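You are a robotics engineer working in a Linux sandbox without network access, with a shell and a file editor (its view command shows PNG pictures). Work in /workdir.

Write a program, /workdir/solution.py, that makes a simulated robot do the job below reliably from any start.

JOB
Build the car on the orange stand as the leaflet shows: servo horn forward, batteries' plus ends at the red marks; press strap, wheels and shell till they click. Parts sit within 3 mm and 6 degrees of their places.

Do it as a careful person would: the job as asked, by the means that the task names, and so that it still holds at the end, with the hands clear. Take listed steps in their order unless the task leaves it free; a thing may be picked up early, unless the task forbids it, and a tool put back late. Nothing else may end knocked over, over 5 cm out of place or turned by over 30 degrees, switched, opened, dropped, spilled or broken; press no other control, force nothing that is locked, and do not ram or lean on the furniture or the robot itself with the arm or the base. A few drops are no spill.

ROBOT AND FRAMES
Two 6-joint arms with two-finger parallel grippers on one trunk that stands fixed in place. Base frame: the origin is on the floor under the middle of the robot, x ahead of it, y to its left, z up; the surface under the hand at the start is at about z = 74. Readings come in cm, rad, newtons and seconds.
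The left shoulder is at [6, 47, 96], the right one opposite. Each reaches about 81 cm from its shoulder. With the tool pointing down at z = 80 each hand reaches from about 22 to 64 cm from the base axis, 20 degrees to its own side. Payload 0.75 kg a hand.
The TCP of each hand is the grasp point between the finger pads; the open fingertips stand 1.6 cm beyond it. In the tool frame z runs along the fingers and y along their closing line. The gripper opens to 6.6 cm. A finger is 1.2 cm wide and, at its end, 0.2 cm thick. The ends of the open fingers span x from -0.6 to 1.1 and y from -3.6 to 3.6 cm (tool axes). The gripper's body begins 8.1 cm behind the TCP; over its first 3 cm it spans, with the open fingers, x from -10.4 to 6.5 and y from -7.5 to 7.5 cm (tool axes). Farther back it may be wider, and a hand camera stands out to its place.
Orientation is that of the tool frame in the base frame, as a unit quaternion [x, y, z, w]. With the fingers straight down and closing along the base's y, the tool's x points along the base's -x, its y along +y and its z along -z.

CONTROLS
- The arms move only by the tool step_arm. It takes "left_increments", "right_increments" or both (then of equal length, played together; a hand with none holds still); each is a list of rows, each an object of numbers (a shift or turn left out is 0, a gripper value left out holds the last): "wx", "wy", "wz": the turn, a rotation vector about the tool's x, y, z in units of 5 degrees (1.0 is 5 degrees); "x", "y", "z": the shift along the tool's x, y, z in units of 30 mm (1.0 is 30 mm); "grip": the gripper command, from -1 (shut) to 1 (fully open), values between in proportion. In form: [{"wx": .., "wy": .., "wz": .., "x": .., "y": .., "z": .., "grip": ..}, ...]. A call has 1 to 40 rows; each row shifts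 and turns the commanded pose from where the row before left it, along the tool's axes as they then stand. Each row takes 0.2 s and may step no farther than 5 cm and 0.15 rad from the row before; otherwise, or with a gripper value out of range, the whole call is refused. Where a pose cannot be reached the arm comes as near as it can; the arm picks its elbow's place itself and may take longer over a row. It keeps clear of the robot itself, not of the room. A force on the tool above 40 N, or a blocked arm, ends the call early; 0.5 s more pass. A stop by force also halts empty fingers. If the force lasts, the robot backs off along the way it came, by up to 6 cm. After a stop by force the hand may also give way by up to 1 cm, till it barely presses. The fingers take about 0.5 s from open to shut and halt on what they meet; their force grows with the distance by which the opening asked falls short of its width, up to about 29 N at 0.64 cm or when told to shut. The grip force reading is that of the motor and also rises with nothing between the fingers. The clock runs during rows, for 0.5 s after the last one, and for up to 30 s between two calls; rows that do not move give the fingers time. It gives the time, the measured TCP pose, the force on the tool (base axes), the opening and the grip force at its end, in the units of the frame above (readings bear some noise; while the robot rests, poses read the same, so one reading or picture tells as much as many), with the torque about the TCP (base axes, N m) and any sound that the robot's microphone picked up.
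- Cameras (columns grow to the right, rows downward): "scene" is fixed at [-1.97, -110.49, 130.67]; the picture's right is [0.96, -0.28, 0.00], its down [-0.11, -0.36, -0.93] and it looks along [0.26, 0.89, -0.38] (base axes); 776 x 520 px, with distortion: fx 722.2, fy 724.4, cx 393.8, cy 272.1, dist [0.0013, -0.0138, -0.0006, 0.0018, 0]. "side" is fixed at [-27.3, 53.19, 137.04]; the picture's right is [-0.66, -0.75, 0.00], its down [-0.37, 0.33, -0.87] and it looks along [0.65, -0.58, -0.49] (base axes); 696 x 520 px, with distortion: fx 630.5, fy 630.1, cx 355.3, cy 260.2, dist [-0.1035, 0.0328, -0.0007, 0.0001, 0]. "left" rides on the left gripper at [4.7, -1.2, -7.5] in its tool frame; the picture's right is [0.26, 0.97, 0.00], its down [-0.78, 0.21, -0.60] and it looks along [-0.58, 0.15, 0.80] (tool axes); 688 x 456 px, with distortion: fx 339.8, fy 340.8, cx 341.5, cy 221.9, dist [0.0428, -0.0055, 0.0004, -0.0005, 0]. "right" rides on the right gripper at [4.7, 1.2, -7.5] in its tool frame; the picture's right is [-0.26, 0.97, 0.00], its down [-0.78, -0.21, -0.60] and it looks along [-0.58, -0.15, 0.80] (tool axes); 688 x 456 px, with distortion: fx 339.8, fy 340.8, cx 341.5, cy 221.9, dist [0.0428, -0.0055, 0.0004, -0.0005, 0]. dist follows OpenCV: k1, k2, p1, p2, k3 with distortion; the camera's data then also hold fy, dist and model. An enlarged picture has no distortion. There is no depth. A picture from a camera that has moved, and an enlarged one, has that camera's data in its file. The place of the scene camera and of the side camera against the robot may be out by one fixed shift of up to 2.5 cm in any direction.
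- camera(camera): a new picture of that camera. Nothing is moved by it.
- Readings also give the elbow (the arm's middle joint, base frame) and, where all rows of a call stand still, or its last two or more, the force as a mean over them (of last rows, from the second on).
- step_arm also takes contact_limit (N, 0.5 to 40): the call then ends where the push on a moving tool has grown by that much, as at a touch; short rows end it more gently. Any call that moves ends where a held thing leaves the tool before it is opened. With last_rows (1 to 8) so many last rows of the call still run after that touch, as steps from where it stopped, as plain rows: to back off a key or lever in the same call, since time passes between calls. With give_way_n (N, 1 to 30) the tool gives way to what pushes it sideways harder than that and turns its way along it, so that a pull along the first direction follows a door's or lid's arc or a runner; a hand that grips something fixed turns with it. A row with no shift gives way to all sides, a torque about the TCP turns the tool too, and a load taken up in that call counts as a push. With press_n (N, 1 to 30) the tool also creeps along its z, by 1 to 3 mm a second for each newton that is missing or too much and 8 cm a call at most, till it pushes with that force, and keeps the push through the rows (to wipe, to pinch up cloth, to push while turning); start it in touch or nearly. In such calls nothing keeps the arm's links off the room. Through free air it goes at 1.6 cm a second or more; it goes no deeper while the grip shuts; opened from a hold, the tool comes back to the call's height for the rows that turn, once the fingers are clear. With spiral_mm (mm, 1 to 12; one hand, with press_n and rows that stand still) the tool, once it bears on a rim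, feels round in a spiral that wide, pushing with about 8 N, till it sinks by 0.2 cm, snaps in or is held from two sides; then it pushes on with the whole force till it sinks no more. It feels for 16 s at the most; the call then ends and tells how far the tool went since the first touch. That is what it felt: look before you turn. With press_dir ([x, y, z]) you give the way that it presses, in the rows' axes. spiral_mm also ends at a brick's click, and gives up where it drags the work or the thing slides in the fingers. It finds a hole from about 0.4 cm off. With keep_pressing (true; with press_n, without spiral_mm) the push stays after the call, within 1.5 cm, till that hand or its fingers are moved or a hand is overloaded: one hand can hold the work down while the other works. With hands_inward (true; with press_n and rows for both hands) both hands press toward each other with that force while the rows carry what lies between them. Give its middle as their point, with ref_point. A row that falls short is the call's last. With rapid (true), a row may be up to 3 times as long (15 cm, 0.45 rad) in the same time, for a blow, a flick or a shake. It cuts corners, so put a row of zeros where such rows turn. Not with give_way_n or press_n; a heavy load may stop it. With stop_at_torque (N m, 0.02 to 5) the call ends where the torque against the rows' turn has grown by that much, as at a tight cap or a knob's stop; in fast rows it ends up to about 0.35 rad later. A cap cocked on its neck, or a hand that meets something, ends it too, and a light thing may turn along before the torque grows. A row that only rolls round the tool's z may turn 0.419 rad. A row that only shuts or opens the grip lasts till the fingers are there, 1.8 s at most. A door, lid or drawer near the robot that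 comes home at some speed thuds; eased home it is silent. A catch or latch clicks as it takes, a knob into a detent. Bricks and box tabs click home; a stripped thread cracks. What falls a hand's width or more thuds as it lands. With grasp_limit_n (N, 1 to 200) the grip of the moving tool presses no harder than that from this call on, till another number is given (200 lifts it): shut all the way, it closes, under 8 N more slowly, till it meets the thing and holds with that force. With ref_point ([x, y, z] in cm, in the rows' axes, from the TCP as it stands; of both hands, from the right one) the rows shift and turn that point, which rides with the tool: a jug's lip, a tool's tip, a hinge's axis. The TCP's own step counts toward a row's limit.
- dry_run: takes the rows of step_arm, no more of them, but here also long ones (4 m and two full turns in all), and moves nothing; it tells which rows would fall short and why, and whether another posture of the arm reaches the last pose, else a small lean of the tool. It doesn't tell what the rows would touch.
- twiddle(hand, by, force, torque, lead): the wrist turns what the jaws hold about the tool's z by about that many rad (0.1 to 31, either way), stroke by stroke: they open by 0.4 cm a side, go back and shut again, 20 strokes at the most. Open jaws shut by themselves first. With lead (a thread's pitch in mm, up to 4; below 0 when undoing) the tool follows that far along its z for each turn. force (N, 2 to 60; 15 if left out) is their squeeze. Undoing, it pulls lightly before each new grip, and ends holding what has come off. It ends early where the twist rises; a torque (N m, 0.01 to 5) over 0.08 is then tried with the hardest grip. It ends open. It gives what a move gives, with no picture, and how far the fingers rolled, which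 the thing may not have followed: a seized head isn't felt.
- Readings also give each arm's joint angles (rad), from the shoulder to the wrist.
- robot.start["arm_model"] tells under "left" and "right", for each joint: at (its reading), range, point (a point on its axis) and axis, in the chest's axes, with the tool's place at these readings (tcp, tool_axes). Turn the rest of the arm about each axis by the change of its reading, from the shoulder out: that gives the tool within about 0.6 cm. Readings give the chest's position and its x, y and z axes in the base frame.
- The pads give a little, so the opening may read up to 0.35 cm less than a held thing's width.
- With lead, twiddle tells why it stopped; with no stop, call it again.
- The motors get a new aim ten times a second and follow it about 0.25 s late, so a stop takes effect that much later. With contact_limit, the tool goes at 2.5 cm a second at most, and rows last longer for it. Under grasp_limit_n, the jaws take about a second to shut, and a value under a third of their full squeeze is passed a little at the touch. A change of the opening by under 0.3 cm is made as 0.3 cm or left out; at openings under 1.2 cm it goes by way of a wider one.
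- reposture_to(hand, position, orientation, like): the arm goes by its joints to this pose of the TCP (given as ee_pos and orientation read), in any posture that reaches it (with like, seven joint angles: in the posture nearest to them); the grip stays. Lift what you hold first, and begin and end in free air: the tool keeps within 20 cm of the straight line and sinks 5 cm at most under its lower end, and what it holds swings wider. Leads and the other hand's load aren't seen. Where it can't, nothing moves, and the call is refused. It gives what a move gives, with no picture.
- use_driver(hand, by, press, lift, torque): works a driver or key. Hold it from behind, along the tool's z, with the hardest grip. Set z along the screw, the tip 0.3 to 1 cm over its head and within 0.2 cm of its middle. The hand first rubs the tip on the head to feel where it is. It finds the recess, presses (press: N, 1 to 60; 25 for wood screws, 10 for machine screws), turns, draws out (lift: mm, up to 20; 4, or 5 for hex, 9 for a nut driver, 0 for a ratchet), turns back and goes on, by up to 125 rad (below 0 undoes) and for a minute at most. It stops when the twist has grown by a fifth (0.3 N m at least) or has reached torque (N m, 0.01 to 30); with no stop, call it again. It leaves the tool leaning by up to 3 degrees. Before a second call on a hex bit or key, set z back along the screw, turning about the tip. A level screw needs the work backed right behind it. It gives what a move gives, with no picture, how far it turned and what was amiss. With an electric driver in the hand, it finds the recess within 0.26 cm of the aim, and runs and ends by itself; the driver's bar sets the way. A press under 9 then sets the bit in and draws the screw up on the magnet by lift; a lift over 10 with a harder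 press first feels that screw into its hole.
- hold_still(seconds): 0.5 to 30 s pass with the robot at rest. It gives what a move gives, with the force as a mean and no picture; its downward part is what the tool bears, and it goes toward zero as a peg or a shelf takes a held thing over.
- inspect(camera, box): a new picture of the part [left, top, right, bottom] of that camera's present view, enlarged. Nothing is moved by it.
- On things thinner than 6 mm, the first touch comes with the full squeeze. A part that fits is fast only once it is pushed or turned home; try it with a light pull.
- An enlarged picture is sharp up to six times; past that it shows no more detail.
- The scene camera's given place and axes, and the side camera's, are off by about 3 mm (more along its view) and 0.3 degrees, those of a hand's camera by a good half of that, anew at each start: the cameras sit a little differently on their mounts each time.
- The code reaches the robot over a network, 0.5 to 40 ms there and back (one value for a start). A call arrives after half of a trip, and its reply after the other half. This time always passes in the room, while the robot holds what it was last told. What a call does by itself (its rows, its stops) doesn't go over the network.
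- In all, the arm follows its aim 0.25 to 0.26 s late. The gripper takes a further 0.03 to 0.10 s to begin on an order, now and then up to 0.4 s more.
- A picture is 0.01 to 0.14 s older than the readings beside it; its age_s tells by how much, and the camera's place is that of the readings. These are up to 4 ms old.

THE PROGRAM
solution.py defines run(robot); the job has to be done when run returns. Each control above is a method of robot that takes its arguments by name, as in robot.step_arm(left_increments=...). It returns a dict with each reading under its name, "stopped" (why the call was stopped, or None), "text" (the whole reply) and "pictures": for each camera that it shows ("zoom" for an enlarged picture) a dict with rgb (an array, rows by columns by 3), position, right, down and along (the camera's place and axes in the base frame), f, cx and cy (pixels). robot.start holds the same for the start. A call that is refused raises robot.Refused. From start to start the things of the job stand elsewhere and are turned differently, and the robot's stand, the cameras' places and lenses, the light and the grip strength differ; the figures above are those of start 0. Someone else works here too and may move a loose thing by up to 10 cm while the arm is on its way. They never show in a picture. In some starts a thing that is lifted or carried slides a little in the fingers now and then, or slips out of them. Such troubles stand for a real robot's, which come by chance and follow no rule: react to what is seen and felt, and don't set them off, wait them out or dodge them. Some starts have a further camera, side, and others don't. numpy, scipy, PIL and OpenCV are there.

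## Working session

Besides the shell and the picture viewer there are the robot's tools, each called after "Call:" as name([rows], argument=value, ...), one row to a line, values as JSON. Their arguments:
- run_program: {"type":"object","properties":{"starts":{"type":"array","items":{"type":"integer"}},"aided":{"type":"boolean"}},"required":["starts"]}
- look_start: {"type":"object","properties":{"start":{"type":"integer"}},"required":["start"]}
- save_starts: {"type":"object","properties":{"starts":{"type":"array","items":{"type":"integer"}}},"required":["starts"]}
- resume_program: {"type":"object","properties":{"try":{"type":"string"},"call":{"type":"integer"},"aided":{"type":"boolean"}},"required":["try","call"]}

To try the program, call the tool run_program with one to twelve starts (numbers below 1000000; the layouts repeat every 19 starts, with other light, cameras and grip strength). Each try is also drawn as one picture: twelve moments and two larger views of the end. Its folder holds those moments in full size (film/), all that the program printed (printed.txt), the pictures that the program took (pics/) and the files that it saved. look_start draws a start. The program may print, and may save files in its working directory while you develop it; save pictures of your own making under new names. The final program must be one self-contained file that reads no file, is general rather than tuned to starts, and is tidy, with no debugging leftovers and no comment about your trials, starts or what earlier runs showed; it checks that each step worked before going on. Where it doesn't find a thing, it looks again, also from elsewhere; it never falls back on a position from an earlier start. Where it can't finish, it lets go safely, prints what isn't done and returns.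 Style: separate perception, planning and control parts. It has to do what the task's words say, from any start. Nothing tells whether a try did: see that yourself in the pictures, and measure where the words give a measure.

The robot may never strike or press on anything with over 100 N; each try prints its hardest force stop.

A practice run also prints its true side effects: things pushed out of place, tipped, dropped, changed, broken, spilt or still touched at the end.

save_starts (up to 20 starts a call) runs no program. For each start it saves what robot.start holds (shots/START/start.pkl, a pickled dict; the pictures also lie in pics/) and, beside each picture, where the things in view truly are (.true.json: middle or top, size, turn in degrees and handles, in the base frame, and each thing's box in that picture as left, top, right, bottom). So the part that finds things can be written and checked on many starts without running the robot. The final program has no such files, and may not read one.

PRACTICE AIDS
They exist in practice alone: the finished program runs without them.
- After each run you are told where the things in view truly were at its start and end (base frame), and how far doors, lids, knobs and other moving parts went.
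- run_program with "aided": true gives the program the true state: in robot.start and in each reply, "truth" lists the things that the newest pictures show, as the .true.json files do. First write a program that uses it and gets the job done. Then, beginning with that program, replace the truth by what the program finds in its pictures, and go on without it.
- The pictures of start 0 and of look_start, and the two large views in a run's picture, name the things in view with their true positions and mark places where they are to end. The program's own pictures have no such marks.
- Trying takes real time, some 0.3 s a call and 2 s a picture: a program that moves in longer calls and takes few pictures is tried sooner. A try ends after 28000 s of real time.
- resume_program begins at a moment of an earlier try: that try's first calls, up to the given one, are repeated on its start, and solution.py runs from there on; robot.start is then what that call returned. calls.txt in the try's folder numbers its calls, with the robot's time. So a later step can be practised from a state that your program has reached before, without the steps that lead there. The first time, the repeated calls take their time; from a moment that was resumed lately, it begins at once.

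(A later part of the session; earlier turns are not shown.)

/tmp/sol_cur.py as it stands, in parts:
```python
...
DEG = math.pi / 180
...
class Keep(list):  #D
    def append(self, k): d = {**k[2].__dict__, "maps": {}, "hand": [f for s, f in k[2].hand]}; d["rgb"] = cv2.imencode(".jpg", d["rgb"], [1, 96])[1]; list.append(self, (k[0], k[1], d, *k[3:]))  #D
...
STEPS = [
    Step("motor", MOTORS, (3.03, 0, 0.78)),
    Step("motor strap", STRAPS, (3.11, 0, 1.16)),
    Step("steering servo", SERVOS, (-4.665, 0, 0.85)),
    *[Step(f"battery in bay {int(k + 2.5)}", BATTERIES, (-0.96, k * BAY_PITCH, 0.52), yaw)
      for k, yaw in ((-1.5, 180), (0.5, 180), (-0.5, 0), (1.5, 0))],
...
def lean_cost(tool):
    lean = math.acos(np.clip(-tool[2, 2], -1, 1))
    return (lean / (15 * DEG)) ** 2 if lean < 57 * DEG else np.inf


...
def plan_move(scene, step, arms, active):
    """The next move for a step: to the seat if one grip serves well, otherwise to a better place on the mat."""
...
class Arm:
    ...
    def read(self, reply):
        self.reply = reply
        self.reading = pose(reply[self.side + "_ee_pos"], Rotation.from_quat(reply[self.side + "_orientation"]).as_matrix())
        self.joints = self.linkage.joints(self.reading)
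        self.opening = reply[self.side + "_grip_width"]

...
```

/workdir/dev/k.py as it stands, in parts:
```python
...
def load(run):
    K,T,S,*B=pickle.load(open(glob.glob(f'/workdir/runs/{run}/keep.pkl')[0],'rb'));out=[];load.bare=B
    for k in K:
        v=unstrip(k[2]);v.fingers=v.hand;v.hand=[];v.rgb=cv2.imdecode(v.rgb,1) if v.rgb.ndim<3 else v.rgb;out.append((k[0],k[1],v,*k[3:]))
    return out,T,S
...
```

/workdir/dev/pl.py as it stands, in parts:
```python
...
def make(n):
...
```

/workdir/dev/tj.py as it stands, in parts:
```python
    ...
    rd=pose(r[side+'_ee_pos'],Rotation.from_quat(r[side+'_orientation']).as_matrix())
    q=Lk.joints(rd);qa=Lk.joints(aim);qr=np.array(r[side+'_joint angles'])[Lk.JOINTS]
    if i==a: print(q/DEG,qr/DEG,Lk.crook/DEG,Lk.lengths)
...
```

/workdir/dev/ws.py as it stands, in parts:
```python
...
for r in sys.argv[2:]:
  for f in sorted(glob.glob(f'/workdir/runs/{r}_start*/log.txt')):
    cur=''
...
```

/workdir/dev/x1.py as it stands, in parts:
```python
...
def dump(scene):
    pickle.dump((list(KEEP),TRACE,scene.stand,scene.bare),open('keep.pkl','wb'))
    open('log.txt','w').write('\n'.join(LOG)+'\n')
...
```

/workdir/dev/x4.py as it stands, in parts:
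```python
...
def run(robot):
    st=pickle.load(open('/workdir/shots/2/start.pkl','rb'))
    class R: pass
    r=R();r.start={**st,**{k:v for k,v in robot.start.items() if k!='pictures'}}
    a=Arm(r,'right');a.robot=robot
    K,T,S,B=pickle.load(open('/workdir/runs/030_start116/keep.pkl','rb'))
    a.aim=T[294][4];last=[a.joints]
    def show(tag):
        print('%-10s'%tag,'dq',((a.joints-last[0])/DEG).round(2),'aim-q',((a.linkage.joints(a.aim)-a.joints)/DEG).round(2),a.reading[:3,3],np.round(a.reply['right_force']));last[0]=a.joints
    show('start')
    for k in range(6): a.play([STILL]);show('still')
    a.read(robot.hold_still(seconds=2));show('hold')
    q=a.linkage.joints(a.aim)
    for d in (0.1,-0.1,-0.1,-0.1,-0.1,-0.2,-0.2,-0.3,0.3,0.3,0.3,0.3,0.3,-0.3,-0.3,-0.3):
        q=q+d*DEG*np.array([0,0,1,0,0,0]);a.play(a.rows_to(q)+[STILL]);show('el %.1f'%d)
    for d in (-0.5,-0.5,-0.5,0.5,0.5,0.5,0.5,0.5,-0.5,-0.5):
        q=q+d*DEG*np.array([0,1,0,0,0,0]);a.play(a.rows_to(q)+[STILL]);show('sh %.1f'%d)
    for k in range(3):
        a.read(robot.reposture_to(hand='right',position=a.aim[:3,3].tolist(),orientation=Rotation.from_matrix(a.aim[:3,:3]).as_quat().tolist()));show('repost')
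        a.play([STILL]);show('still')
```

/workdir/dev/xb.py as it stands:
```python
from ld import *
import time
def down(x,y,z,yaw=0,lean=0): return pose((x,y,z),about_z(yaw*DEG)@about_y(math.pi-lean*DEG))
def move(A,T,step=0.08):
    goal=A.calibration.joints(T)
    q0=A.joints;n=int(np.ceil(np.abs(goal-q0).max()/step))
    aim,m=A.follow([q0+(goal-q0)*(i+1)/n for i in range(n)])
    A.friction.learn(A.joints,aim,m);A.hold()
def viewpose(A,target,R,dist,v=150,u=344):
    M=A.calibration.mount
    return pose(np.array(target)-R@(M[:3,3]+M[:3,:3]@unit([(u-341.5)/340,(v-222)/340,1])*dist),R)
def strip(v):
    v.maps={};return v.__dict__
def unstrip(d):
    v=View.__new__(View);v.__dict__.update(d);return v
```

```bash
cd /workdir; cat src/60_job.py
```

```text
class Hands:
    """Both arms. One works while the other is parked."""

    def __init__(self, robot, scene):
        self.arms = self.right, self.left = Arm(robot, "right"), Arm(robot, "left")
        self.scene = scene
        self.active = None

    @property
    def other(self):
        return self.left if self.active is self.right else self.right

    def use(self, arm):
        if self.active is not arm:
            if self.active is not None:
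                self.park()
                arm.read(self.active.reply)
            self.active = arm
            arm.sync()

    def park(self):
        self.travel(self.active, pointing_down((30, self.active.sign * 46, TABLE_Z + 23)))

    def travel(self, arm, goal, load=None, opening=None):
        """Goes to a tool pose round everything known; `load` is the part in the hand."""
        self.use(arm)
        points = hand_points(max(arm.opening, opening or 0))
        if load is not None:
            points = np.vstack([points, carry(load.held, load.kind.shape.corners[::3])])
        path = route(arm, arm.tool, goal, points, self.scene.obstacles(load), load is not None)
        if path is None:
            raise Setback("there is no clear way for the hand")
        arm.follow(path, opening=opening)

    def look_at(self, arm, spot, unlike=None):
        """A view of the spot from some way off; None if the arm cannot get one."""
        tool = vantage(arm, np.asarray(spot, float), self.scene.obstacles(), unlike)
        if tool is None:
            return None
        self.travel(arm, tool, opening=FULL_OPENING)
        return arm.look()[0]


# ======================================================================================
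# Control: looking about
# ======================================================================================

class Scout:
    """Takes the hand cameras to where they can fill in the scene."""
    LOOKS = 12

    def __init__(self, hands):
        self.hands, self.scene = hands, hands.scene
        self.chance = np.random.default_rng(0)

    def survey(self):
        hands, scene = self.hands, self.scene
        for arm in hands.arms:
            arm.sync()
        for arm in hands.arms:
            arm.look()
            arm.follow(between(arm.joints, arm.calibration.joints(pointing_down((33, arm.sign * 34, TABLE_Z + 24)))))
            self.measure_fingers(arm)
        hands.active = hands.left
        views = self.find_stand(hands.right) + self.find_stand(hands.left)
        scene.fixtures.append((LEAFLET, find_leaflet(views, scene.stand)))
        note("leaflet", (inverse(scene.stand) @ scene.fixtures[-1][1])[:2, 3], yaw_of(scene.fixtures[-1][1]) / DEG)  #D
        for view in views[::-1]:
            scene.note_mat(view)
            scene.note_racks(view)
        self.search(*KINDS)
        front = hands.look_at(hands.active, carry(scene.stand, (-14, 4, -CHASSIS_HEIGHT)))
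        if front is not None:
            scene.note_mat(front)

    @staticmethod
    def measure_fingers(arm):
        tips = [carry(arm.tool, list(itertools.product((-1.4, 1.1), sided(side, 3, 4.2), (-1.8, 0.4)))) for side in (-1, 1)]
        zooms = arm.look(*tips)[1:]
        for view in zooms:
            view.frame, view.hand = arm.calibration.mount, []
        mount, score = find_fingers(zooms, arm.opening)
        note("fingers", arm.side, difference(mount, arm.calibration.mount)[:3], score)  #D
        if score > 0.5:
            arm.calibration.mount = mount

    def find_stand(self, arm):
        """Finds the stand or, if the other arm has, makes this arm's count of the grid's squares agree with it."""
        views, scene = [], self.scene
        spot = None if scene.stand is None else scene.stand[:3, 3]
        for y in (-16, -29, -4, 8, 21):
            if spot is None:
                self.hands.travel(arm, pointing_down((34, y, TABLE_Z + 24), lean=8 * DEG))
                views += arm.look()
                spot = next(iter(blobs(views[-1], "orange", TABLE_Z + 0.5, (6, 200), [])), None)
        for ahead, aside in ((-2, 5), (-2, 12), (-5, 0), (1, 8), (-5, 16)) if spot is not None else ():
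            scene.fixtures.append((LEAFLET_ZONE, pose((*spot[:2], TABLE_Z))))
            wide = self.hands.look_at(arm, (spot[0] + ahead, spot[1] + arm.sign * aside, TABLE_Z + 3))
            scene.fixtures.pop()
            spots = [] if wide is None else blobs(wide, "orange", TABLE_Z + 0.5, (3, 200), [])
            if not spots:
                continue
            views.append(wide)
            spot = np.mean([other for other in spots if np.linalg.norm(other - spots[0]) < 12], axis=0)
            rough = recognise([wide], STAND, np.r_[spot[:2], TABLE_Z], [pose(CHASSIS_HEIGHT * Z)], [], finalists=4).frame
            prior = stiffness((1, 1, 0.03), np.array([0.1, 0.1, 3]) * DEG)
            seen = Sighting([arm.zoom(wide, carry(rough, STAND.corners))], STAND, rough, prior, [], 0.2)
            note("stand", arm.side, seen)  #D
            if seen.beats(0.55, 0.5, 0.5):
                scene.stand = seen.frame if scene.stand is None else scene.stand
                shift = GRID * np.round((scene.stand - seen.frame)[:3, 3] / GRID)
                arm.calibration.origin += shift
                for view in views:
                    view.reframe(pose(shift))
                return views
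        raise Setback("the stand is not to be seen")

    @staticmethod
    def enlarge(arm, wide, kind, middle, extra=0.0):
        reach = 1.5 * kind.shape.radius * np.array([1, 1, 0.5]) + extra
        return arm.zoom(wide, middle + reach * np.vstack([np.eye(3), -np.eye(3)]))

    def notice(self, arm, wide, kinds):
        """Adds to the scene the parts of these kinds that a view shows lying flat."""
        scene = self.scene
        scene.note_mat(wide)
        scene.note_racks(wide)
        for kind in kinds:
            ready = kind not in (BATTERIES, WHEELS) or scene.has_racks(kind)
            for spot in scene.spots(wide, kind)[:6] if ready and scene.missing(kind) else ():
                if scene.missing(kind) and not hidden(wide, spot[None], scene.shapes(), 0.3)[0]:
                    scene.parts += filter(None, [scene.identify(self.enlarge(arm, wide, kind, scene.floor(spot) + Z), kind, spot)])

    def notice_askew(self, arm, wide, kind):
        """Looks from a second side at what else in a view may be a part of this kind."""
        scene = self.scene
        spots = scene.spots_on_chassis(wide, kind)[:2] + scene.spots(wide, kind)[:2]
        for spot, first in [(spot, self.enlarge(arm, wide, kind, spot, 1.0)) for spot in spots]:
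            for arm in (self.hands.active, self.hands.other) if scene.missing(kind) else ():
                second = self.hands.look_at(arm, spot, first)
                if second is not None:
                    scene.parts += filter(None, [scene.identify_askew([first, self.enlarge(arm, second, kind, spot, 1.0)], kind, spot)])
                    break

    def search(self, *kinds):
        """Looks where most is still unseen until all parts of these kinds are found, first where one was lost."""
        hands, scene, hint = self.hands, self.scene, self.scene.last_seen.get(kinds[0])
        centre, spread = (carry(scene.stand, (-4, 6, 0)), 24) if hint is None else (hint, 10)
        odds = scene.vacant() / (1 + (np.linalg.norm((scene.cells - centre)[..., :2], axis=-1) / spread) ** 2) ** 2
        odds *= 0.2 + 0.8 * cv2.dilate(scene.bare.astype(np.uint8), np.ones((21, 21), np.uint8))
        for look in range(self.LOOKS):
            if not any(scene.missing(kind) for kind in kinds):
                return
            scores = cv2.blur(odds, (41, 21)) * np.where(scene.cells[..., 1] * hands.active.sign > -6, 1, 0.6)
            cell = np.unravel_index((scores * self.chance.uniform(0.9, 1, scores.shape)).argmax(), scores.shape)
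            spot = hint if hint is not None and not look else scene.cells[cell]
            arm = hands.active if spot[1] * hands.active.sign > -6 else hands.other
            wide = hands.look_at(arm, spot)
            note(" search", [kind.name for kind in kinds if scene.missing(kind)], spot[:2], arm.side, wide is not None)  #D
            odds *= 1 - 0.7 * np.exp(-(np.linalg.norm(scene.cells - spot, axis=-1) / 8) ** 2)
            if wide is not None:
                KEEP.append(("search", "motor", wide, pose(spot)))  #D
                self.notice(arm, wide, kinds)
                odds[scene.in_sight(wide)] *= 0.05
                if hint is not None and scene.missing(kinds[0]):
                    self.notice_askew(arm, wide, kinds[0])

    def check_source(self, move):
        """Looks at the part from just above it. True if it lies about where the move expects it."""
        part = move.part
        wide = move.arm.look()[0]
        self.scene.note_mat(wide)
        found = self.scene.identify(self.enlarge(move.arm, wide, part.kind, part.middle), part.kind, part.middle, part)
        if found is None:
            return None
        part.frame, part.propped = found.frame, found.propped
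        source = part.kind.twin_near(part.frame, move.source)
        change, move.source = difference(source, move.source), source
        return np.linalg.norm(change[:3]) < 1.0 and np.linalg.norm(change[3:]) < 12 * DEG

    def check_hold(self, move):
        """Measures how the part lies in the hand, and returns the views."""
        arm, part = move.arm, move.part
        if not arm.holds(move.grip):
            raise Setback(f"the {part.kind.name} has left the hand")
        wide = arm.look()[0]
        tool = wide.frame @ inverse(arm.calibration.mount)
        fellows = [other.frame for other in self.scene.parts if other.kind is part.kind and other is not part]
        wide.hand = [(finger_mask(move.grip.width), tool)] + [(part.kind.backdrop, frame) for frame in fellows]
        zoom = arm.zoom(wide, carry(tool @ part.held, 1.5 * part.kind.shape.corners))
        seen = find_held(zoom, part, tool)
        KEEP.append(("hold", part.kind.name, zoom, seen.frame, tool @ part.held))  #D
        change = difference(inverse(tool) @ seen.frame, part.held); note("  hold", change[:3], change[3:] / DEG, seen.edges, seen.colours, seen.visible)  #D
        if seen.edges < 0.45:
            raise Setback(f"the {part.kind.name} is not to be seen in the hand")
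        part.held, part.frame = inverse(tool) @ seen.frame, seen.frame
        return [wide, zoom]

    def sight_seats(self, arm, parts):
        """Sights parts near their seats from here and from one side. Each view is set right by the stand in it."""
        scene, looks = self.scene, []
        for tool in (None, side_glance(arm, scene.obstacles())):
            if tool is not None:
                self.hands.travel(arm, tool)
            views = arm.look(*[carry(part.frame, 1.5 * part.kind.shape.corners) for part in parts])
            looks.append((scene.note_stand(views[:2]), views[1:]))
        for stand, zooms in looks:
            for zoom in zooms:
                zoom.reframe(scene.stand @ inverse(stand))
        sightings = {part: scene.find_near([zooms[k] for _, zooms in looks], part) for k, part in enumerate(parts)}
        for k, part in enumerate(parts): KEEP.extend(("seat", part.kind.name, zooms[k], sightings[part].frame) for _, zooms in looks)  #D
        return sightings


# ======================================================================================
# Control: the job
# ======================================================================================

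class Lost(Setback):
    """A part is not where it was thought to be."""

    def __init__(self, part):
        super().__init__(f"the {part.kind.name} is not where it was")
        self.part = part


class Builder:
    ATTEMPTS = 14
    PUSHES = 8, 11, 14, 17, 20, 24, 28
    FEELERS = 0.08 * np.array([[(0, 0), (0, 0), (1, 0), (-1, 0)], [(0, 0), (0, 1), (0, -1), (0, 0)],
                               [(0, 0), (1, 1), (-1, -1), (1, -1)], [(0, 0), (-1, 1), (2, 0), (-2, 0)]])

    def __init__(self, robot):
        self.scene = Scene()
        self.hands = Hands(robot, self.scene)
        self.scout = Scout(self.hands)
        self.move = None

    def build(self):
        """Works at the first step that is not done, until none is left."""
        self.scout.survey()
        attempts, setback = dict.fromkeys(STEPS, 0), None
        while self.scene.undone():
            step = self.scene.undone()[0]
            attempts[step] += 1
            if attempts[step] > self.ATTEMPTS:
                raise Setback(f"{step.title}: {setback or 'it does not sit right'}")
            try:
                if setback is not None:
                    self.recover(setback)
                setback = None
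                if self.move is None and not self.scene.loose(step.kind):
                    self.scout.search(step.kind)
                if step in self.scene.undone():
                    self.advance(step)
            except Setback as trouble:
                note("!!", type(trouble).__name__, trouble, "call", len(TRACE))  #D
                setback = trouble

    def advance(self, step):
        """Makes one move towards a step, or goes on with the one that is under way."""
        if self.move is None:
            move = plan_move(self.scene, step, self.hands.arms, self.hands.active)
            if move is None:
                for part in self.scene.loose(step.kind):
                    part.barred = []
                    if not (part.propped and part.kind is WHEELS):
                        self.scene.forget(part)
                raise Setback(f"no {step.kind.name} can be reached")
            note("##", step.title, move.arm.side, move.step is not None, "from", move.source[:3, 3], "to", move.target[:3, 3], "cost", move.cost, "call", len(TRACE))  #D
            self.pick(move)
        if self.move.step is None:
            self.set_down(self.move)
        else:
            self.fit(self.move)

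    def recover(self, setback):
        """Gets the hand free after a setback. A part that is gone is sought; one that gives trouble twice is laid down."""
        arm, move = self.hands.active, self.move
        arm.sync()
        lost = setback.part if isinstance(setback, Lost) else None
        if move is not None and arm.holds(move.grip):
            move.mishaps += 1
            if move.mishaps > 1:
                self.give_up(move)
        elif move is not None:
            lost, self.move = move.part, None
            lost.frame, lost.held = arm.tool @ lost.held, None
        if arm.tool[2, 3] < TABLE_Z + CHASSIS_HEIGHT + 4:
            arm.slide(raised_pose(arm, arm.tool, 2.5))
        if lost in self.scene.parts:
            self.scene.forget(lost)
            self.scout.search(lost.kind)
            if self.scene.missing(lost.kind) and isinstance(setback, Lost):
                self.scene.parts.append(lost)

    def give_up(self, move):
        """Turns a move into one that lays the part down again."""
        target = plan_put_down(self.scene, move)
        move.target = move.landing = move.source if target is None else target
        move.step = None

    # ---- taking a part and putting it down

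    def pick(self, move):
        arm, part, grip = move.arm, move.part, move.grip
        self.hands.travel(arm, move.source @ grip.frame @ pose(-3.5 * Z), opening=FULL_OPENING)
        there = self.scout.check_source(move)
        if there is None:
            raise Lost(part)
        if not there:
            raise Setback(f"the {part.kind.name} has moved")
        tool = move.source @ grip.frame
        opening = widest_opening(tool, grip, self.scene.obstacles(part))
        arm.slide(tool @ pose(-2.3 * Z), opening)
        approach = Approach(arm, tool, -tool[:3, 2])
        part.barred.append(tool)
        approach.rehearse(1.2)
        for tries_left in (2, 1, 0):
            if not approach.settle(np.array([0.15, min(0.12, (opening - grip.width) / 3), 0.1]) + 0.02 * (2 - tries_left)):
                if approach.gap > 0.4 or not (tries_left or approach.within(0.3)):
                    raise Setback(f"the fingers do not get round the {part.kind.name}")
                if tries_left:
                    continue
            arm.set_opening(0)
            note("  grasp", arm.opening, grip.width, "from", opening, approach.error @ tool[:3, :3])  #D
            if not arm.holds(grip):
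                arm.set_opening(opening)
                raise Setback(f"the fingers missed the {part.kind.name}")
            if approach.gap > -0.14 or not tries_left:
                break
            arm.set_opening(opening)
        offset = difference(inverse(arm.tool) @ move.source, inverse(grip.frame)) * (1, 0, 1, 0, 1, 0)
        part.held, part.barred, self.move = nudged(inverse(grip.frame), offset), [], move
        arm.slide(raised_pose(arm, arm.tool, 2.2))

    def let_go(self, move):
        arm, part = move.arm, move.part
        part.frame, part.held, self.move = move.landing, None, None
        arm.set_opening(max(arm.opening + 0.33, widest_opening(arm.tool, move.grip, self.scene.obstacles(part), LET_GO, part.kind.berth)))
        arm.slide(raised_pose(arm, arm.tool, 3.0))
        arm.set_opening(FULL_OPENING)

    def set_down(self, move):
        arm, part = move.arm, move.part
        self.hands.travel(arm, raised_pose(arm, move.target @ inverse(part.held), 2.3), part)
        self.scout.check_hold(move)
        approach = Approach(arm, move.target @ inverse(part.held), Z)
        approach.rehearse(1.2)
        approach.settle(0.2)
        part.propped = part.propped and part.kind.misfit(move.target, move.source) < 0.6
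        self.let_go(move)

    # ---- fitting a part

    def fit(self, move):
        arm, part, step, kind = move.arm, move.part, move.step, move.part.kind
        entry = self.scene.stand[:3, :3] @ step.entry
        hover = shifted(move.target @ inverse(part.held), (kind.lead + 0.45) * entry)
        self.hands.travel(arm, raised_pose(arm, hover, 1.5), part)
        for feelers in self.FEELERS:
            arm.slide(shifted(move.target @ inverse(part.held), (kind.lead + 0.45) * entry))
            stand = self.scene.note_stand(self.scout.check_hold(move))
            move.target = kind.twin_near(stand @ step.release, move.target)
            approach = Approach(arm, move.target @ inverse(part.held), entry)
            note("  room", hand_room(approach.goal, move.grip.width, self.scene.obstacles(part)), strain(arm, approach.goal))  #D
            if hand_room(approach.goal, move.grip.width, self.scene.obstacles(part)) < kind.berth - 0.14 or strain(arm, approach.goal) == np.inf:
                break
            arm.heard = ""
            approach.rehearse(kind.lead + 0.1)
            if self.peck(move, approach, feelers) if kind.poise is None else self.lay_in(move, approach):
                self.let_go(move)
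                return self.confirm(arm, part, step)
            approach.stroke(kind.lead + 1.2, kind.lead + 0.5)
        move.mishaps += 1
        raise Setback(f"the {kind.name} does not go in")

    def peck(self, move, approach, feelers):
        """Pecks round the seat until the part is in its mouth, and takes it home. False if it would not go."""
        arm, kind, entry = move.arm, move.part.kind, approach.back
        sideways = np.array([self.scene.stand[:3, 0], np.cross(entry, self.scene.stand[:3, 0])])
        for feeler in feelers:
            try:
                approach.rehearse(kind.lead + 0.1)
                approach.stroke(kind.lead + 1.2, kind.mouth / 3, feeler @ sideways)
                note("    peck", approach.error, approach.misses[-2:])  #D
                arm.push(-5 * entry)
                note("    push", approach.error, arm.reply[arm.side + "_force"], arm.heard)  #D
                for force in self.PUSHES if kind.clicks and approach.gap < kind.mouth else ():
                    if not arm.clicked:
                        arm.push(-force * entry)
                        note("    press", force, approach.error, arm.reply[arm.side + "_force"], arm.heard)  #D
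            except Interrupted as stop:
                note("    stop", stop)  #D
                if not arm.holds(move.grip):
                    raise
                arm.sync()
            arm.hold()
            if arm.clicked or approach.gap < kind.mouth and (not kind.clicks or self.is_fast(approach)):
                return True
        return False

    @staticmethod
    def is_fast(approach):
        """Tries with a light pull whether a part that gave no click holds all the same."""
        deepest = approach.gap
        approach.arm.stroke(shifted(approach.arm.tool, 0.7 * approach.back))
        note("    pull", approach.error)  #D
        approach.arm.hold()
        return approach.gap < min(deepest, 0.15) + 0.15

    @staticmethod
    def lay_in(move, approach):
        """Lowers a tilted part into its bay and eases its low end against the stop there. False if it did not get there."""
        arm, heel = move.arm, -unit(move.target[:3, 0] * (1, 1, 0))
        for _ in range(2):
            if not approach.settle((0.1, 0.1, 0.15), 4):
                continue
            for force in (3, 5, 7):
                if force < 7 or approach.error @ heel < 0.12:
                    arm.push(force * heel)
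                    note("    heel", force, approach.error @ np.c_[heel, np.cross(Z, heel), Z])  #D
            arm.hold()
            along, across, above = approach.error @ np.c_[heel, np.cross(Z, heel), Z]
            note("    laid", along, across, above)  #D
            if 0.03 < along < 0.38 and abs(across) < 0.12 and -0.14 < above < 0.26:
                return True
        return False

    def confirm(self, arm, part, step):
        """Unless it has clicked, looks at the part just fitted and at its fellows. One that is not right counts as loose."""
        scene, kind = self.scene, part.kind
        part.step, part.frame, part.propped = step, scene.stand @ step.seat, True
        if arm.clicked:
            return
        fellows = [other for other in scene.parts if other.kind is kind and other.step and not kind.clicks and other is not part]
        for other, seen in self.scout.sight_seats(arm, [part] + fellows).items():
            note("  seated", other.step.title, (inverse(scene.stand) @ seen.frame)[:3, 3] - other.step.seat[:3, 3], kind.misfit(seen.frame, other.frame), seen.edges, seen.colours, seen.visible, TRUTH(other))  #D
            if seen.visible < 0.15:
                continue
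            if not seen.beats(0.5, 0.2, 0.15):
                scene.forget(other)
            elif kind.misfit(seen.frame, other.frame) > kind.play:
                other.step, other.frame = None, seen.frame

    def withdraw(self):
        """Lays down whatever is in the hand, and gets the hands clear."""
        if self.move is not None:
            self.give_up(self.move)
            self.set_down(self.move)
        if self.hands.active is not None:
            self.hands.park()


def run(robot):
    builder = Builder(robot)
    for task in (builder.build, builder.withdraw):
        try:
            task()
        except (Setback, robot.Refused) as trouble:
            print("Stopped:", trouble)
    undone = [step.title for step in builder.scene.undone()]
    print("Not done: " + ", ".join(undone) if undone else "The car is built.")
    return builder  #D
```

```bash
cd /workdir; cat dev/x1.py dev/ld.py dev/ed.py dev/sm.py; grep -n -B3 -A2 "stop" runs/030_start114/log.txt | cut -c1-200 | head -120
```

```text
from xb import *
import traceback,ld,zlib
def dump(scene):
    pickle.dump((list(KEEP),TRACE,scene.stand,scene.bare),open('keep.pkl','wb'))
    open('log.txt','w').write('\n'.join(LOG)+'\n')
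def run(robot):
    t=time.time();box=[]
    init=ld.Builder.__init__
    def wrapped(self,r): init(self,r);box.append(self)
    ld.Builder.__init__=wrapped
    class Spy:
        def __getattr__(self,name):
            f=getattr(real,name)
            if name!='camera': return f
            def g(**kw):
                r=f(**kw);LAST['truth']=r.get('truth');return r
            return g
    real,robot=robot,Spy()
    try: ld.run(robot)
    except Exception: note(traceback.format_exc());print(traceback.format_exc()[-300:])
    dump(box[0].scene)
    print('time',round(time.time()-t),'sim',box[0].hands.active.reply['t'],'moves',sum(l.startswith('##') for l in LOG),'setbacks',sum(l.startswith('!!') for l in LOG),'MB',__import__('resource').getrusage(0).ru_maxrss//1024)
import glob,pickle,sys
_src=''.join(open(f).read() for f in sorted(glob.glob('/workdir/src/*.py')))
open('/tmp/sol_cur.py','w').write(_src)
exec(compile(_src,'/tmp/sol_cur.py','exec'))
np.set_printoptions(suppress=True,linewidth=220,precision=2)
def sub(path, old, new):
    path='/workdir/src/'+path
    s=open(path).read()
    assert s.count(old)==1, (path, s.count(old), old)
    open(path,'w').write(s.replace(old,new))
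def cut(path, start, end, new):
    path='/workdir/src/'+path
    s=open(path).read()
    assert s.count(start)==1, (path, s.count(start), start)
    a=s.index(start);b=s.index(end,a+1) if end else len(s)
    open(path,'w').write(s[:a]+new+s[b:])
import sys,glob,re
for d in sorted(glob.glob(f'/workdir/runs/{sys.argv[1]}_start*'),key=lambda d:int(d.split('start')[1])):
    try: L=open(d+'/log.txt').read().split('\n')
    except Exception: print(d,'no log');continue
    out=[];
    for l in L:
        if l.startswith('##'):
            w=l.split();i=w.index('from');out.append(' '+(w[1][:3] if w[2] not in('strap','servo','shell') else w[2][:3])+w[i-2][0].upper()+('' if w[i-1]=='True' else '~'))
        elif l.startswith('!!'): out.append('['+re.sub(r'^!! \w+ (the )?','',l)[:22]+' @'+l.split()[-1]+']')
        elif l.startswith('    peck'): out.append('p')
        elif l.startswith('    laid'): out.append('l')
        elif l.startswith('  hold'): out.append('h')
        elif l.startswith('  grasp'): out.append('g')
        elif l.startswith('    pull'): out.append('u')
        elif l.startswith('    stop'): out.append('S')
        elif 'Traceback' in l: out.append(' CRASH')
    print(d.split('start')[1],''.join(out).replace('gh',':'))
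221-    settle [ 0.05  0.07 -0.01]
222-  grasp 2.38 2.48 from 4.28 [ 0.05  0.09 -0.02]
223-  route 4 10 [77.7 77.7 77.7 77.7 77.7 77.8 79.6 81.4 81.4 81.4]
224:!! Interrupted stopped in row 9 (left hand): the held thing left the tool; the commanded pose is now the measured one call 341
225- search ['wheel'] [32.01  1.18] left True
226-   see wheel [32.07  1.31 75.24] yaw 3 up 1.00  0.98 0.94 1.00
--
238-    peck [ 0.06  0.53 -0.05] [array([ 0.08, -0.04,  0.08]), array([-0.  , -0.05,  0.09])]
239-    push [-0.01  0.16  0.02] [-2.4, 8.5, -2.2] 
240-    press 8 [0.01 0.09 0.02] [-8.1, 25.9, -1.7] 
241:    stop stopped in row 3 (left hand): the force on the tool passed its limit at 40 N (the readings are from after the stop); the commanded pose is now the measured one
242-## rear right wheel left True from [27.99 14.26 75.63] to [42.03 -2.01 80.  ] cost 1.58 call 369
243-   see wheel [27.97 14.26 75.62] yaw 0 up 1.00  0.97 0.98 1.00
--
249-  hold [-0.02  0.01  0.03] [-0.03  0.12 -0.23] 0.98 0.79 0.98
250-  stand [-0.03 -0.06 -0.01] -0.04 0.63
251-  room 0.24 1.46
252:    stop stopped in row 12 (left hand): the force on the tool passed its limit at 40 N (the readings are from after the stop); the commanded pose is now the measured one
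253-    peck [ 0.04  0.64 -0.03] [array([ 0.  , -0.02,  0.01]), array([ 0.02, -0.02,  0.04])]
254-    push [0.   0.61 0.  ] [-8.2, 14.1, 0.9] 
255:    stop stopped in row 12 (left hand): the force on the tool passed its limit at 40 N (the readings are from after the stop); the commanded pose is now the measured one
256-    peck [-0.04  0.59 -0.02] [array([0.01, 0.  , 0.03]), array([ 0.  , -0.06,  0.08])]
257-    push [-0.11  0.31  0.07] [-3.3, 9.8, -2.2] 
258-  hold [ 0.01 -0.   -0.01] [ 0.02 -2.74  0.09] 0.97 0.79 0.98
259-  stand [ 0.01 -0.04 -0.02] -0.02 0.76
260-  room 0.21 1.85
261:    stop stopped in row 12 (left hand): the force on the tool passed its limit at 40 N (the readings are from after the stop); the commanded pose is now the measured one
262:    stop stopped in row 12 (left hand): the force on the tool passed its limit at 40 N (the readings are from after the stop); the commanded pose is now the measured one
263:    stop stopped in row 12 (left hand): the force on the tool passed its limit at 40 N (the readings are from after the stop); the commanded pose is now the measured one
264:    stop stopped in row 12 (left hand): the force on the tool passed its limit at 40 N (the readings are from after the stop); the commanded pose is now the measured one
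265-  hold [-0.03  0.    0.03] [ 0.06 -1.27  0.23] 0.96 0.81 0.98
266-  stand [ 0.   -0.02  0.01] -0.16 0.72
267-  room 0.25 2.28
268:    stop stopped in row 12 (left hand): the force on the tool passed its limit at 40 N (the readings are from after the stop); the commanded pose is now the measured one
269:    stop stopped in row 12 (left hand): the force on the tool passed its limit at 40 N (the readings are from after the stop); the commanded pose is now the measured one
270-    peck [-0.04  0.17  0.05] [array([ 0.08, -0.05,  0.13]), array([ 0.05, -0.07,  0.05])]
271-    push [-0.02  0.19  0.13] [-8.7, 17.2, -2.1] 
272-    press 8 [-0.03  0.16  0.13] [-11.8, 26.1, -2.1] 
273:    stop stopped in row 4 (left hand): the force on the tool passed its limit at 40 N (the readings are from after the stop); the commanded pose is now the measured one
274-    pull [0.04 0.99 0.14]
275:    stop stopped in row 12 (left hand): the force on the tool passed its limit at 40 N (the readings are from after the stop); the commanded pose is now the measured one
276-  hold [-0.  0.  0.] [-0.09 -0.11 -0.12] 0.96 0.75 0.98
277-  stand [-0.01 -0.   -0.02] 0.12 0.76
278-  room 0.23 2.31
279-    peck [0.03 0.52 0.06] [array([ 0.05, -0.03,  0.06]), array([ 0.01, -0.05,  0.13])]
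280-    push [-0.1   0.17  0.15] [-9.9, 19.5, -3.8] 
281:    stop stopped in row 3 (left hand): the force on the tool passed its limit at 40 N (the readings are from after the stop); the commanded pose is now the measured one
282-    pull [0.05 0.85 0.03]
283-    peck [0.02 0.53 0.03] [array([ 0.01, -0.05,  0.13]), array([ 0.09, -0.04,  0.05])]
284:    stop stopped in row 2 (left hand): the force on the tool passed its limit at 40 N (the readings are from after the stop); the commanded pose is now the measured one
285:    stop stopped in row 12 (left hand): the force on the tool passed its limit at 40 N (the readings are from after the stop); the commanded pose is now the measured one
286-    peck [-0.08  0.37  0.08] [array([0.03, 0.01, 0.05]), array([0.11, 0.04, 0.12])]
287-    push [-0.07  0.16  0.09] [-2.7, 9.3, -1.7] 
```

```bash
cd /workdir/dev; cat xb.py pl.py | head -80; ls ../runs/030_start114; cat > bd.py <<'E'
from xb import *
import glob,sys
rows=[]
for r in sys.argv[1:]:
  for d in sorted(glob.glob(f'/workdir/runs/{r}_start*')):
    try: K=pickle.load(open(d+'/keep.pkl','rb'))
    except Exception: continue
    T=K[1]
    L=open(d+'/log.txt').read().split('\n')
    marks=[(int(l.split()[-1]),l) for l in L if l.startswith('##')]+[(len(T),'')]
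    for (a,l),(b,_) in zip(marks,marks[1:]):
        if 'True' not in l: continue
        seg=[t for t in T[a:b] if t[5][2,3]>79 and t[5][2,3]<84 and np.linalg.norm(t[5][:2,3]-K[2][:2,3])<7.5]
        if not seg: continue
        side=seg[0][0]
        j=np.array([t[3][side+'_joint angles'] for t in seg])
        f=np.array([np.linalg.norm(t[3][side+'_force']) for t in seg])
        w=l.split();i=w.index('from')
        rows.append((np.median(j[:,3]),d.split('/')[-1],' '.join(w[1:i-1]),len(seg),sum(bool(t[3]['stopped']) for t in seg),np.percentile(f,80),np.degrees(np.arccos(-seg[-1][5][2,2]))))
rows.sort()
pickle.dump(rows,open('/tmp/bd.pkl','wb'))
for r in rows[:45]: print('%.2f %s %-28s calls %d stops %d f80 %.0f lean %.0f'%r)
for lo,hi in ((0,0.4),(0.4,0.5),(0.5,0.6),(0.6,0.7),(0.7,0.8),(0.8,1),(1,1.3),(1.3,3)):
    s=[r for r in rows if lo<=r[0]<hi]
    if s: print(lo,hi,len(s),'calls %.1f stops %.2f f80 %.0f'%tuple(np.mean([r[k] for r in s]) for k in (3,4,5)))
E
python bd.py 026 027 028 029 030
```

```text
from ld import *
import time
def down(x,y,z,yaw=0,lean=0): return pose((x,y,z),about_z(yaw*DEG)@about_y(math.pi-lean*DEG))
def move(A,T,step=0.08):
    goal=A.calibration.joints(T)
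    q0=A.joints;n=int(np.ceil(np.abs(goal-q0).max()/step))
    aim,m=A.follow([q0+(goal-q0)*(i+1)/n for i in range(n)])
    A.friction.learn(A.joints,aim,m);A.hold()
def viewpose(A,target,R,dist,v=150,u=344):
    M=A.calibration.mount
    return pose(np.array(target)-R@(M[:3,3]+M[:3,:3]@unit([(u-341.5)/340,(v-222)/340,1])*dist),R)
def strip(v):
    v.maps={};return v.__dict__
def unstrip(d):
    v=View.__new__(View);v.__dict__.update(d);return v
from xb import *
import json,glob
class R: pass
def make(n):
    r=R();r.start=pickle.load(open(f'/workdir/shots/{n}/start.pkl','rb'))
    things={}
    for f in glob.glob(f'/workdir/shots/{n}/pics/*.true.json'):
        for t in json.load(open(f))['things']: things[(t['name'],*t['centre'])]=t
    things=list(things.values())
    sc=Scene();arms=(Arm(r,'right'),Arm(r,'left'))
    bat=[t for t in things if 'battery' in t['name']];wh=[t for t in things if 'wheel' in t['name']]
    x=bat[0]['centre'][0]-4.8;y=max(t['centre'][1] for t in bat)+14.6
    sc.stand=pose((x,y,79.25))
    sc.racks=[(BATTERY_RACK,pose((x+4.8,y-20.9,74)))]+[(WHEEL_RACK,flat_pose(x-9.2,y+s*17,74,0 if s>0 else math.pi)) for s in (-1,1)]
    for sh,f in sc.racks[1:]: sc.parts+=[Part(WHEELS,f@pose((0,yy,1.63)),True) for yy in(-2.3,2.3)]
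    for t in things:
        c,yaw,nm=t['centre'],t['yaw']*DEG,t['name']
        if 'battery' in nm: sc.parts.append(Part(BATTERIES,flat_pose(c[0],c[1],74.92,0)))
        if nm=='club motor': sc.parts.append(Part(MOTORS,flat_pose(c[0],c[1],74.77,yaw+math.pi)@pose((-.33,0,0))))
        if 'strap' in nm: sc.parts.append(Part(STRAPS,flat_pose(c[0],c[1],74.635,yaw+math.pi/2)))
        if 'servo' in nm: sc.parts.append(Part(SERVOS,flat_pose(c[0],c[1],74.85,yaw-math.pi/2)))
        if 'shell' in nm: sc.parts.append(Part(SHELLS,flat_pose(c[0],c[1],74,yaw-math.pi/2)))
        if 'leaflet' in nm: sc.fixtures.append((LEAFLET,flat_pose(c[0],c[1],74,yaw+math.pi/2)@pose((-7.25,0,0))))
    sc.bare=(sc.cells[...,0]>x-17.7+1.4)&(sc.cells[...,0]<x+9)&(sc.cells[...,1]<y+45)&(sc.cells[...,1]>y-30)
    return sc,arms
if __name__=='__main__':
  for n in map(int,sys.argv[1:]):
    sc,arms=make(n);out=[];t0=time.time();active=arms[0]
    for step in STEPS:
        for k in range(4):
            m=plan_move(sc,step,arms,active)
            if m is None: out.append(step.title+' NONE');break
            active=m.arm
            out.append('%s%s%s%.1f'%(step.kind.name[:3],m.arm.side[0].upper(),'' if m.step else '~',m.cost))
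            if m.step: m.part.step,m.part.frame=step,sc.stand@step.seat;break
            m.part.frame=m.target;m.part.propped=False
            if step.kind is SHELLS: out.append(str(m.target[:2,3]))
    print(n,' '.join(out),'t%.0f'%(time.time()-t0),flush=True)
calls.txt
film
film.png
keep.pkl
log.txt
pics
printed.txt
solution.py
0.62 027_start96 steering servo right         calls 15 stops 0 f80 17 lean 15
0.65 027_start97 battery in bay 4 right       calls 23 stops 0 f80 19 lean 9
0.68 029_start3 rear right wheel right       calls 1 stops 0 f80 18 lean 31
0.68 030_start116 battery in bay 4 right       calls 47 stops 0 f80 20 lean 14
0.73 030_start116 rear right wheel left        calls 53 stops 8 f80 34 lean 25
0.73 027_start97 motor strap right            calls 16 stops 0 f80 14 lean 15
0.75 029_start2 battery in bay 3 right       calls 2 stops 0 f80 27 lean 8
0.75 030_start116 rear right wheel left        calls 45 stops 4 f80 33 lean 27
0.77 027_start97 rear right wheel left        calls 45 stops 4 f80 33 lean 26
0.77 030_start116 motor strap right            calls 16 stops 0 f80 18 lean 17
0.78 027_start96 motor strap right            calls 15 stops 0 f80 15 lean 8
0.79 030_start116 rear left wheel right        calls 33 stops 0 f80 31 lean 10
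0.79 027_start96 motor right                  calls 14 stops 0 f80 19 lean 8
0.80 029_start2 motor right                  calls 15 stops 0 f80 27 lean 18
0.80 027_start97 motor right                  calls 15 stops 0 f80 20 lean 19
0.80 030_start116 steering servo right         calls 20 stops 0 f80 22 lean 3
0.80 027_start97 battery in bay 3 right       calls 20 stops 0 f80 16 lean 7
0.81 029_start3 rear right wheel right       calls 3 stops 0 f80 10 lean 16
0.81 026_start4 steering servo left          calls 20 stops 0 f80 21 lean 7
0.81 026_start1 motor strap right            calls 15 stops 0 f80 20 lean 9
0.82 027_start97 battery in bay 2 right       calls 19 stops 0 f80 19 lean 6
0.82 028_start102 motor right                  calls 16 stops 0 f80 14 lean 6
0.82 029_start2 battery in bay 3 right       calls 89 stops 0 f80 21 lean 16
0.82 030_start116 battery in bay 3 right       calls 95 stops 0 f80 23 lean 8
0.83 030_start116 motor right                  calls 15 stops 0 f80 23 lean 19
0.84 029_start2 rear left wheel right        calls 15 stops 0 f80 28 lean 11
0.84 029_start2 steering servo right         calls 32 stops 0 f80 17 lean 2
0.84 027_start97 rear left wheel right        calls 21 stops 0 f80 30 lean 11
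0.85 027_start96 body shell right             calls 9 stops 0 f80 15 lean 7
0.85 028_start102 motor strap left             calls 15 stops 0 f80 20 lean 8
0.85 030_start116 body shell right             calls 9 stops 0 f80 19 lean 14
0.85 027_start97 body shell right             calls 10 stops 0 f80 18 lean 14
0.85 026_start9 battery in bay 4 right       calls 26 stops 0 f80 16 lean 8
0.86 026_start1 battery in bay 1 right       calls 15 stops 0 f80 15 lean 13
0.86 027_start96 battery in bay 3 right       calls 13 stops 0 f80 14 lean 18
0.86 029_start2 battery in bay 2 right       calls 2 stops 0 f80 24 lean 10
0.86 027_start97 steering servo right         calls 14 stops 0 f80 21 lean 1
0.87 028_start102 battery in bay 3 right       calls 17 stops 0 f80 17 lean 12
0.87 029_start2 battery in bay 1 right       calls 25 stops 0 f80 24 lean 8
0.87 029_start2 battery in bay 1 right       calls 28 stops 0 f80 19 lean 7
0.88 026_start9 motor left                   calls 26 stops 0 f80 16 lean 12
0.88 030_start114 rear right wheel left        calls 117 stops 13 f80 30 lean 15
0.88 026_start1 battery in bay 3 right       calls 14 stops 0 f80 15 lean 18
0.90 027_start96 rear left wheel right        calls 16 stops 0 f80 25 lean 11
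0.90 029_start2 front right wheel left       calls 15 stops 0 f80 29 lean 16
0.6 0.7 4 calls 21.5 stops 0.00 f80 18
0.7 0.8 12 calls 24.1 stops 1.33 f80 24
0.8 1 60 calls 23.6 stops 0.28 f80 21
1 1.3 60 calls 15.6 stops 0.02 f80 16
1.3 3 85 calls 17.7 stops 0.00 f80 13
```

```bash
cd /workdir/dev; ls ../shots | tr '\n' ' '; cat > pl2.py <<'E'
from pl import *
import ld
K,B0=float(sys.argv[1]),float(sys.argv[2])
def strain(arm, tool):
    joints = arm.calibration.joints(tool) if lean_cost(tool) < np.inf else None
    if joints is None: return np.inf
    low, high = arm.linkage.limits.T
    bend = joints[2] - arm.linkage.crook
    if (joints < low + 0.08).any() or (joints > high - 0.08).any() or bend < 0.3 or joints[4] < 0.25: return np.inf
    return lean_cost(tool) + K * max(0.0, B0 - bend) ** 2 + 0.1 * abs(joints[5])
ld.strain=strain
for n in map(int,sys.argv[3:]):
    sc,arms=make(n);out=[];t0=time.time();active=arms[0]
    for step in STEPS:
        for k in range(4):
            m=plan_move(sc,step,arms,active)
            if m is None: out.append(step.title+' NONE');break
            active=m.arm
            def bl(f):
                T=f@m.grip.frame;return '%.1f/%d'%(m.arm.calibration.joints(T)[2]-m.arm.linkage.crook,math.acos(min(1,-T[2,2]))/DEG)
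            out.append('%s%s%s %s>%s'%(step.kind.name[:3],m.arm.side[0].upper(),'' if m.step else '~',bl(m.source),bl(m.target)))
            if m.step: m.part.step,m.part.frame=step,sc.stand@step.seat;break
            m.part.frame=m.landing;m.part.propped=False
    print(n,' | '.join(out),'t%.0f'%(time.time()-t0),flush=True)
E
(python pl2.py 26.7 0.75 0 1 2 13 > /tmp/a.txt &  python pl2.py 30 0.95 0 1 2 13 > /tmp/b.txt; wait); cat /tmp/a.txt; echo; cat /tmp/b.txt
```

```text
0 1 10 11 12 13 14 15 16 17 18 2 3 4 5 6 7 8 9 0 motL~ 1.2/0>1.1/0 | motR 0.9/7>0.8/0 | strL~ 0.9/7>1.1/7 | strR 1.1/7>0.9/7 | serR 0.5/7>1.0/7 | batR 1.4/7>1.1/2 | batR 1.5/7>0.9/2 | batR 1.6/16>1.0/2 | batR 1.4/0>0.9/12 | wheR 1.9/0>1.4/14 | wheR 2.0/0>0.9/0 | wheL 1.5/0>0.9/15 | wheL 1.8/7>0.7/16 | sheL~ 1.7/0>0.8/0 | sheR 1.3/0>0.9/0 t16
1 motL~ 1.0/0>0.7/0 | motR 0.7/7>0.8/15 | strL~ 0.6/22>0.7/22 | strR 0.7/7>0.6/7 | serR 0.5/14>0.5/14 | batR 0.8/0>0.7/12 | batR 0.9/0>0.7/17 | batR 1.0/0>1.0/10 | batR 1.0/7>0.7/12 | wheR 1.6/0>1.3/14 | wheR 1.7/7>0.7/10 | wheR 0.7/15>1.1/15 | wheR 0.5/16>0.7/16 | sheL~ 1.6/30>0.6/29 | sheR 1.2/7>0.7/7 t12
2 motL~ 0.9/0>0.8/0 | motR 0.9/7>0.6/15 | strL~ 0.9/0>0.8/0 | strR 1.0/14>0.6/14 | serL~ 0.7/0>0.8/0 | serR 0.8/0>0.7/0 | batR 1.0/7>0.7/7 | batR 1.0/16>0.6/7 | batR 0.9/0>0.7/10 | batR 1.0/0>0.5/10 | wheR 1.5/0>1.1/14 | wheR 1.8/7>0.6/10 | wheL 1.3/7>0.7/16 | wheL 1.6/14>0.5/26 | sheL~ 0.5/14>0.7/14 | sheR 0.8/14>0.7/14 t16
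13 motL~ 1.4/0>0.8/0 | motR 0.8/0>0.7/7 | strL~ 0.5/14>0.8/14 | strR 0.8/7>0.7/7 | serR 0.6/15>1.2/14 | batR 1.1/7>0.9/2 | batR 1.1/16>0.8/2 | batR 1.0/0>1.0/10 | batR 1.1/0>0.7/12 | wheR 1.7/0>1.3/14 | wheR 1.8/0>0.7/7 | wheR 0.6/22>1.1/15 | wheR 0.5/21>0.7/16 | sheL~ 1.2/7>0.7/7 | sheR 1.2/7>0.8/7 t14

0 motL~ 1.2/0>1.1/0 | motR 1.1/0>0.9/7 | strL~ 0.9/7>1.1/7 | strR 1.1/7>0.9/7 | serR 0.8/14>0.9/14 | batR 1.4/7>1.1/2 | batR 1.5/7>0.9/2 | batR 1.6/16>1.0/2 | batR 1.4/0>0.9/12 | wheR 1.9/0>1.4/14 | wheR 2.0/0>0.9/0 | wheL 1.5/0>0.9/15 | wheL 1.9/14>0.9/21 | sheL~ 1.7/0>1.1/0 | sheR 1.1/0>0.9/0 t17
1 motL~ 1.1/7>0.9/7 | motR 0.8/7>0.8/15 | strL~ 0.6/22>1.0/22 | strR 0.9/14>0.8/14 | serR~ 0.7/22>1.0/22 | serR 1.3/0>0.9/0 | batR 1.0/0>0.8/17 | batR 0.8/23>0.9/15 | batR 0.9/0>1.0/10 | batR 0.9/7>0.8/10 | wheR 1.6/0>1.3/14 | wheR 1.7/7>0.9/16 | wheR 0.8/22>1.1/15 | wheR 0.8/26>0.8/21 | sheL~ 1.6/30>0.6/29 | sheR 1.3/14>0.9/14 t25
2 motL~ 0.9/0>1.0/0 | motR 1.0/14>0.7/22 | strL~ 0.9/0>1.0/0 | strR 1.1/22>0.8/22 | serL~ 0.8/7>1.0/7 | serR 0.9/7>0.9/7 | batR 0.8/14>0.9/8 | batR 1.0/16>0.8/15 | batR 1.0/0>0.7/10 | batR 1.2/14>0.6/26 | wheR 1.5/0>1.1/14 | wheR 1.8/7>0.8/16 | wheL 1.4/14>0.9/21 | wheL 1.6/22>0.7/31 | sheL~ 0.7/22>0.9/22 | sheR 0.8/14>0.7/14 t42
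13 motL~ 1.4/0>0.9/0 | motR 1.0/7>0.9/15 | strL~ 0.8/22>0.9/22 | strR 1.0/14>0.8/14 | serR 0.6/15>1.2/14 | batR 1.1/7>0.9/2 | batR 1.1/16>0.9/7 | batR 1.0/0>1.0/10 | batR 1.1/0>0.9/10 | wheR 1.7/0>1.3/14 | wheR 1.8/7>0.9/10 | wheR 0.8/16>1.1/10 | wheR 0.7/26>0.9/21 | sheL~ 1.2/15>0.9/14 | sheR 1.2/7>0.8/7 t18
```

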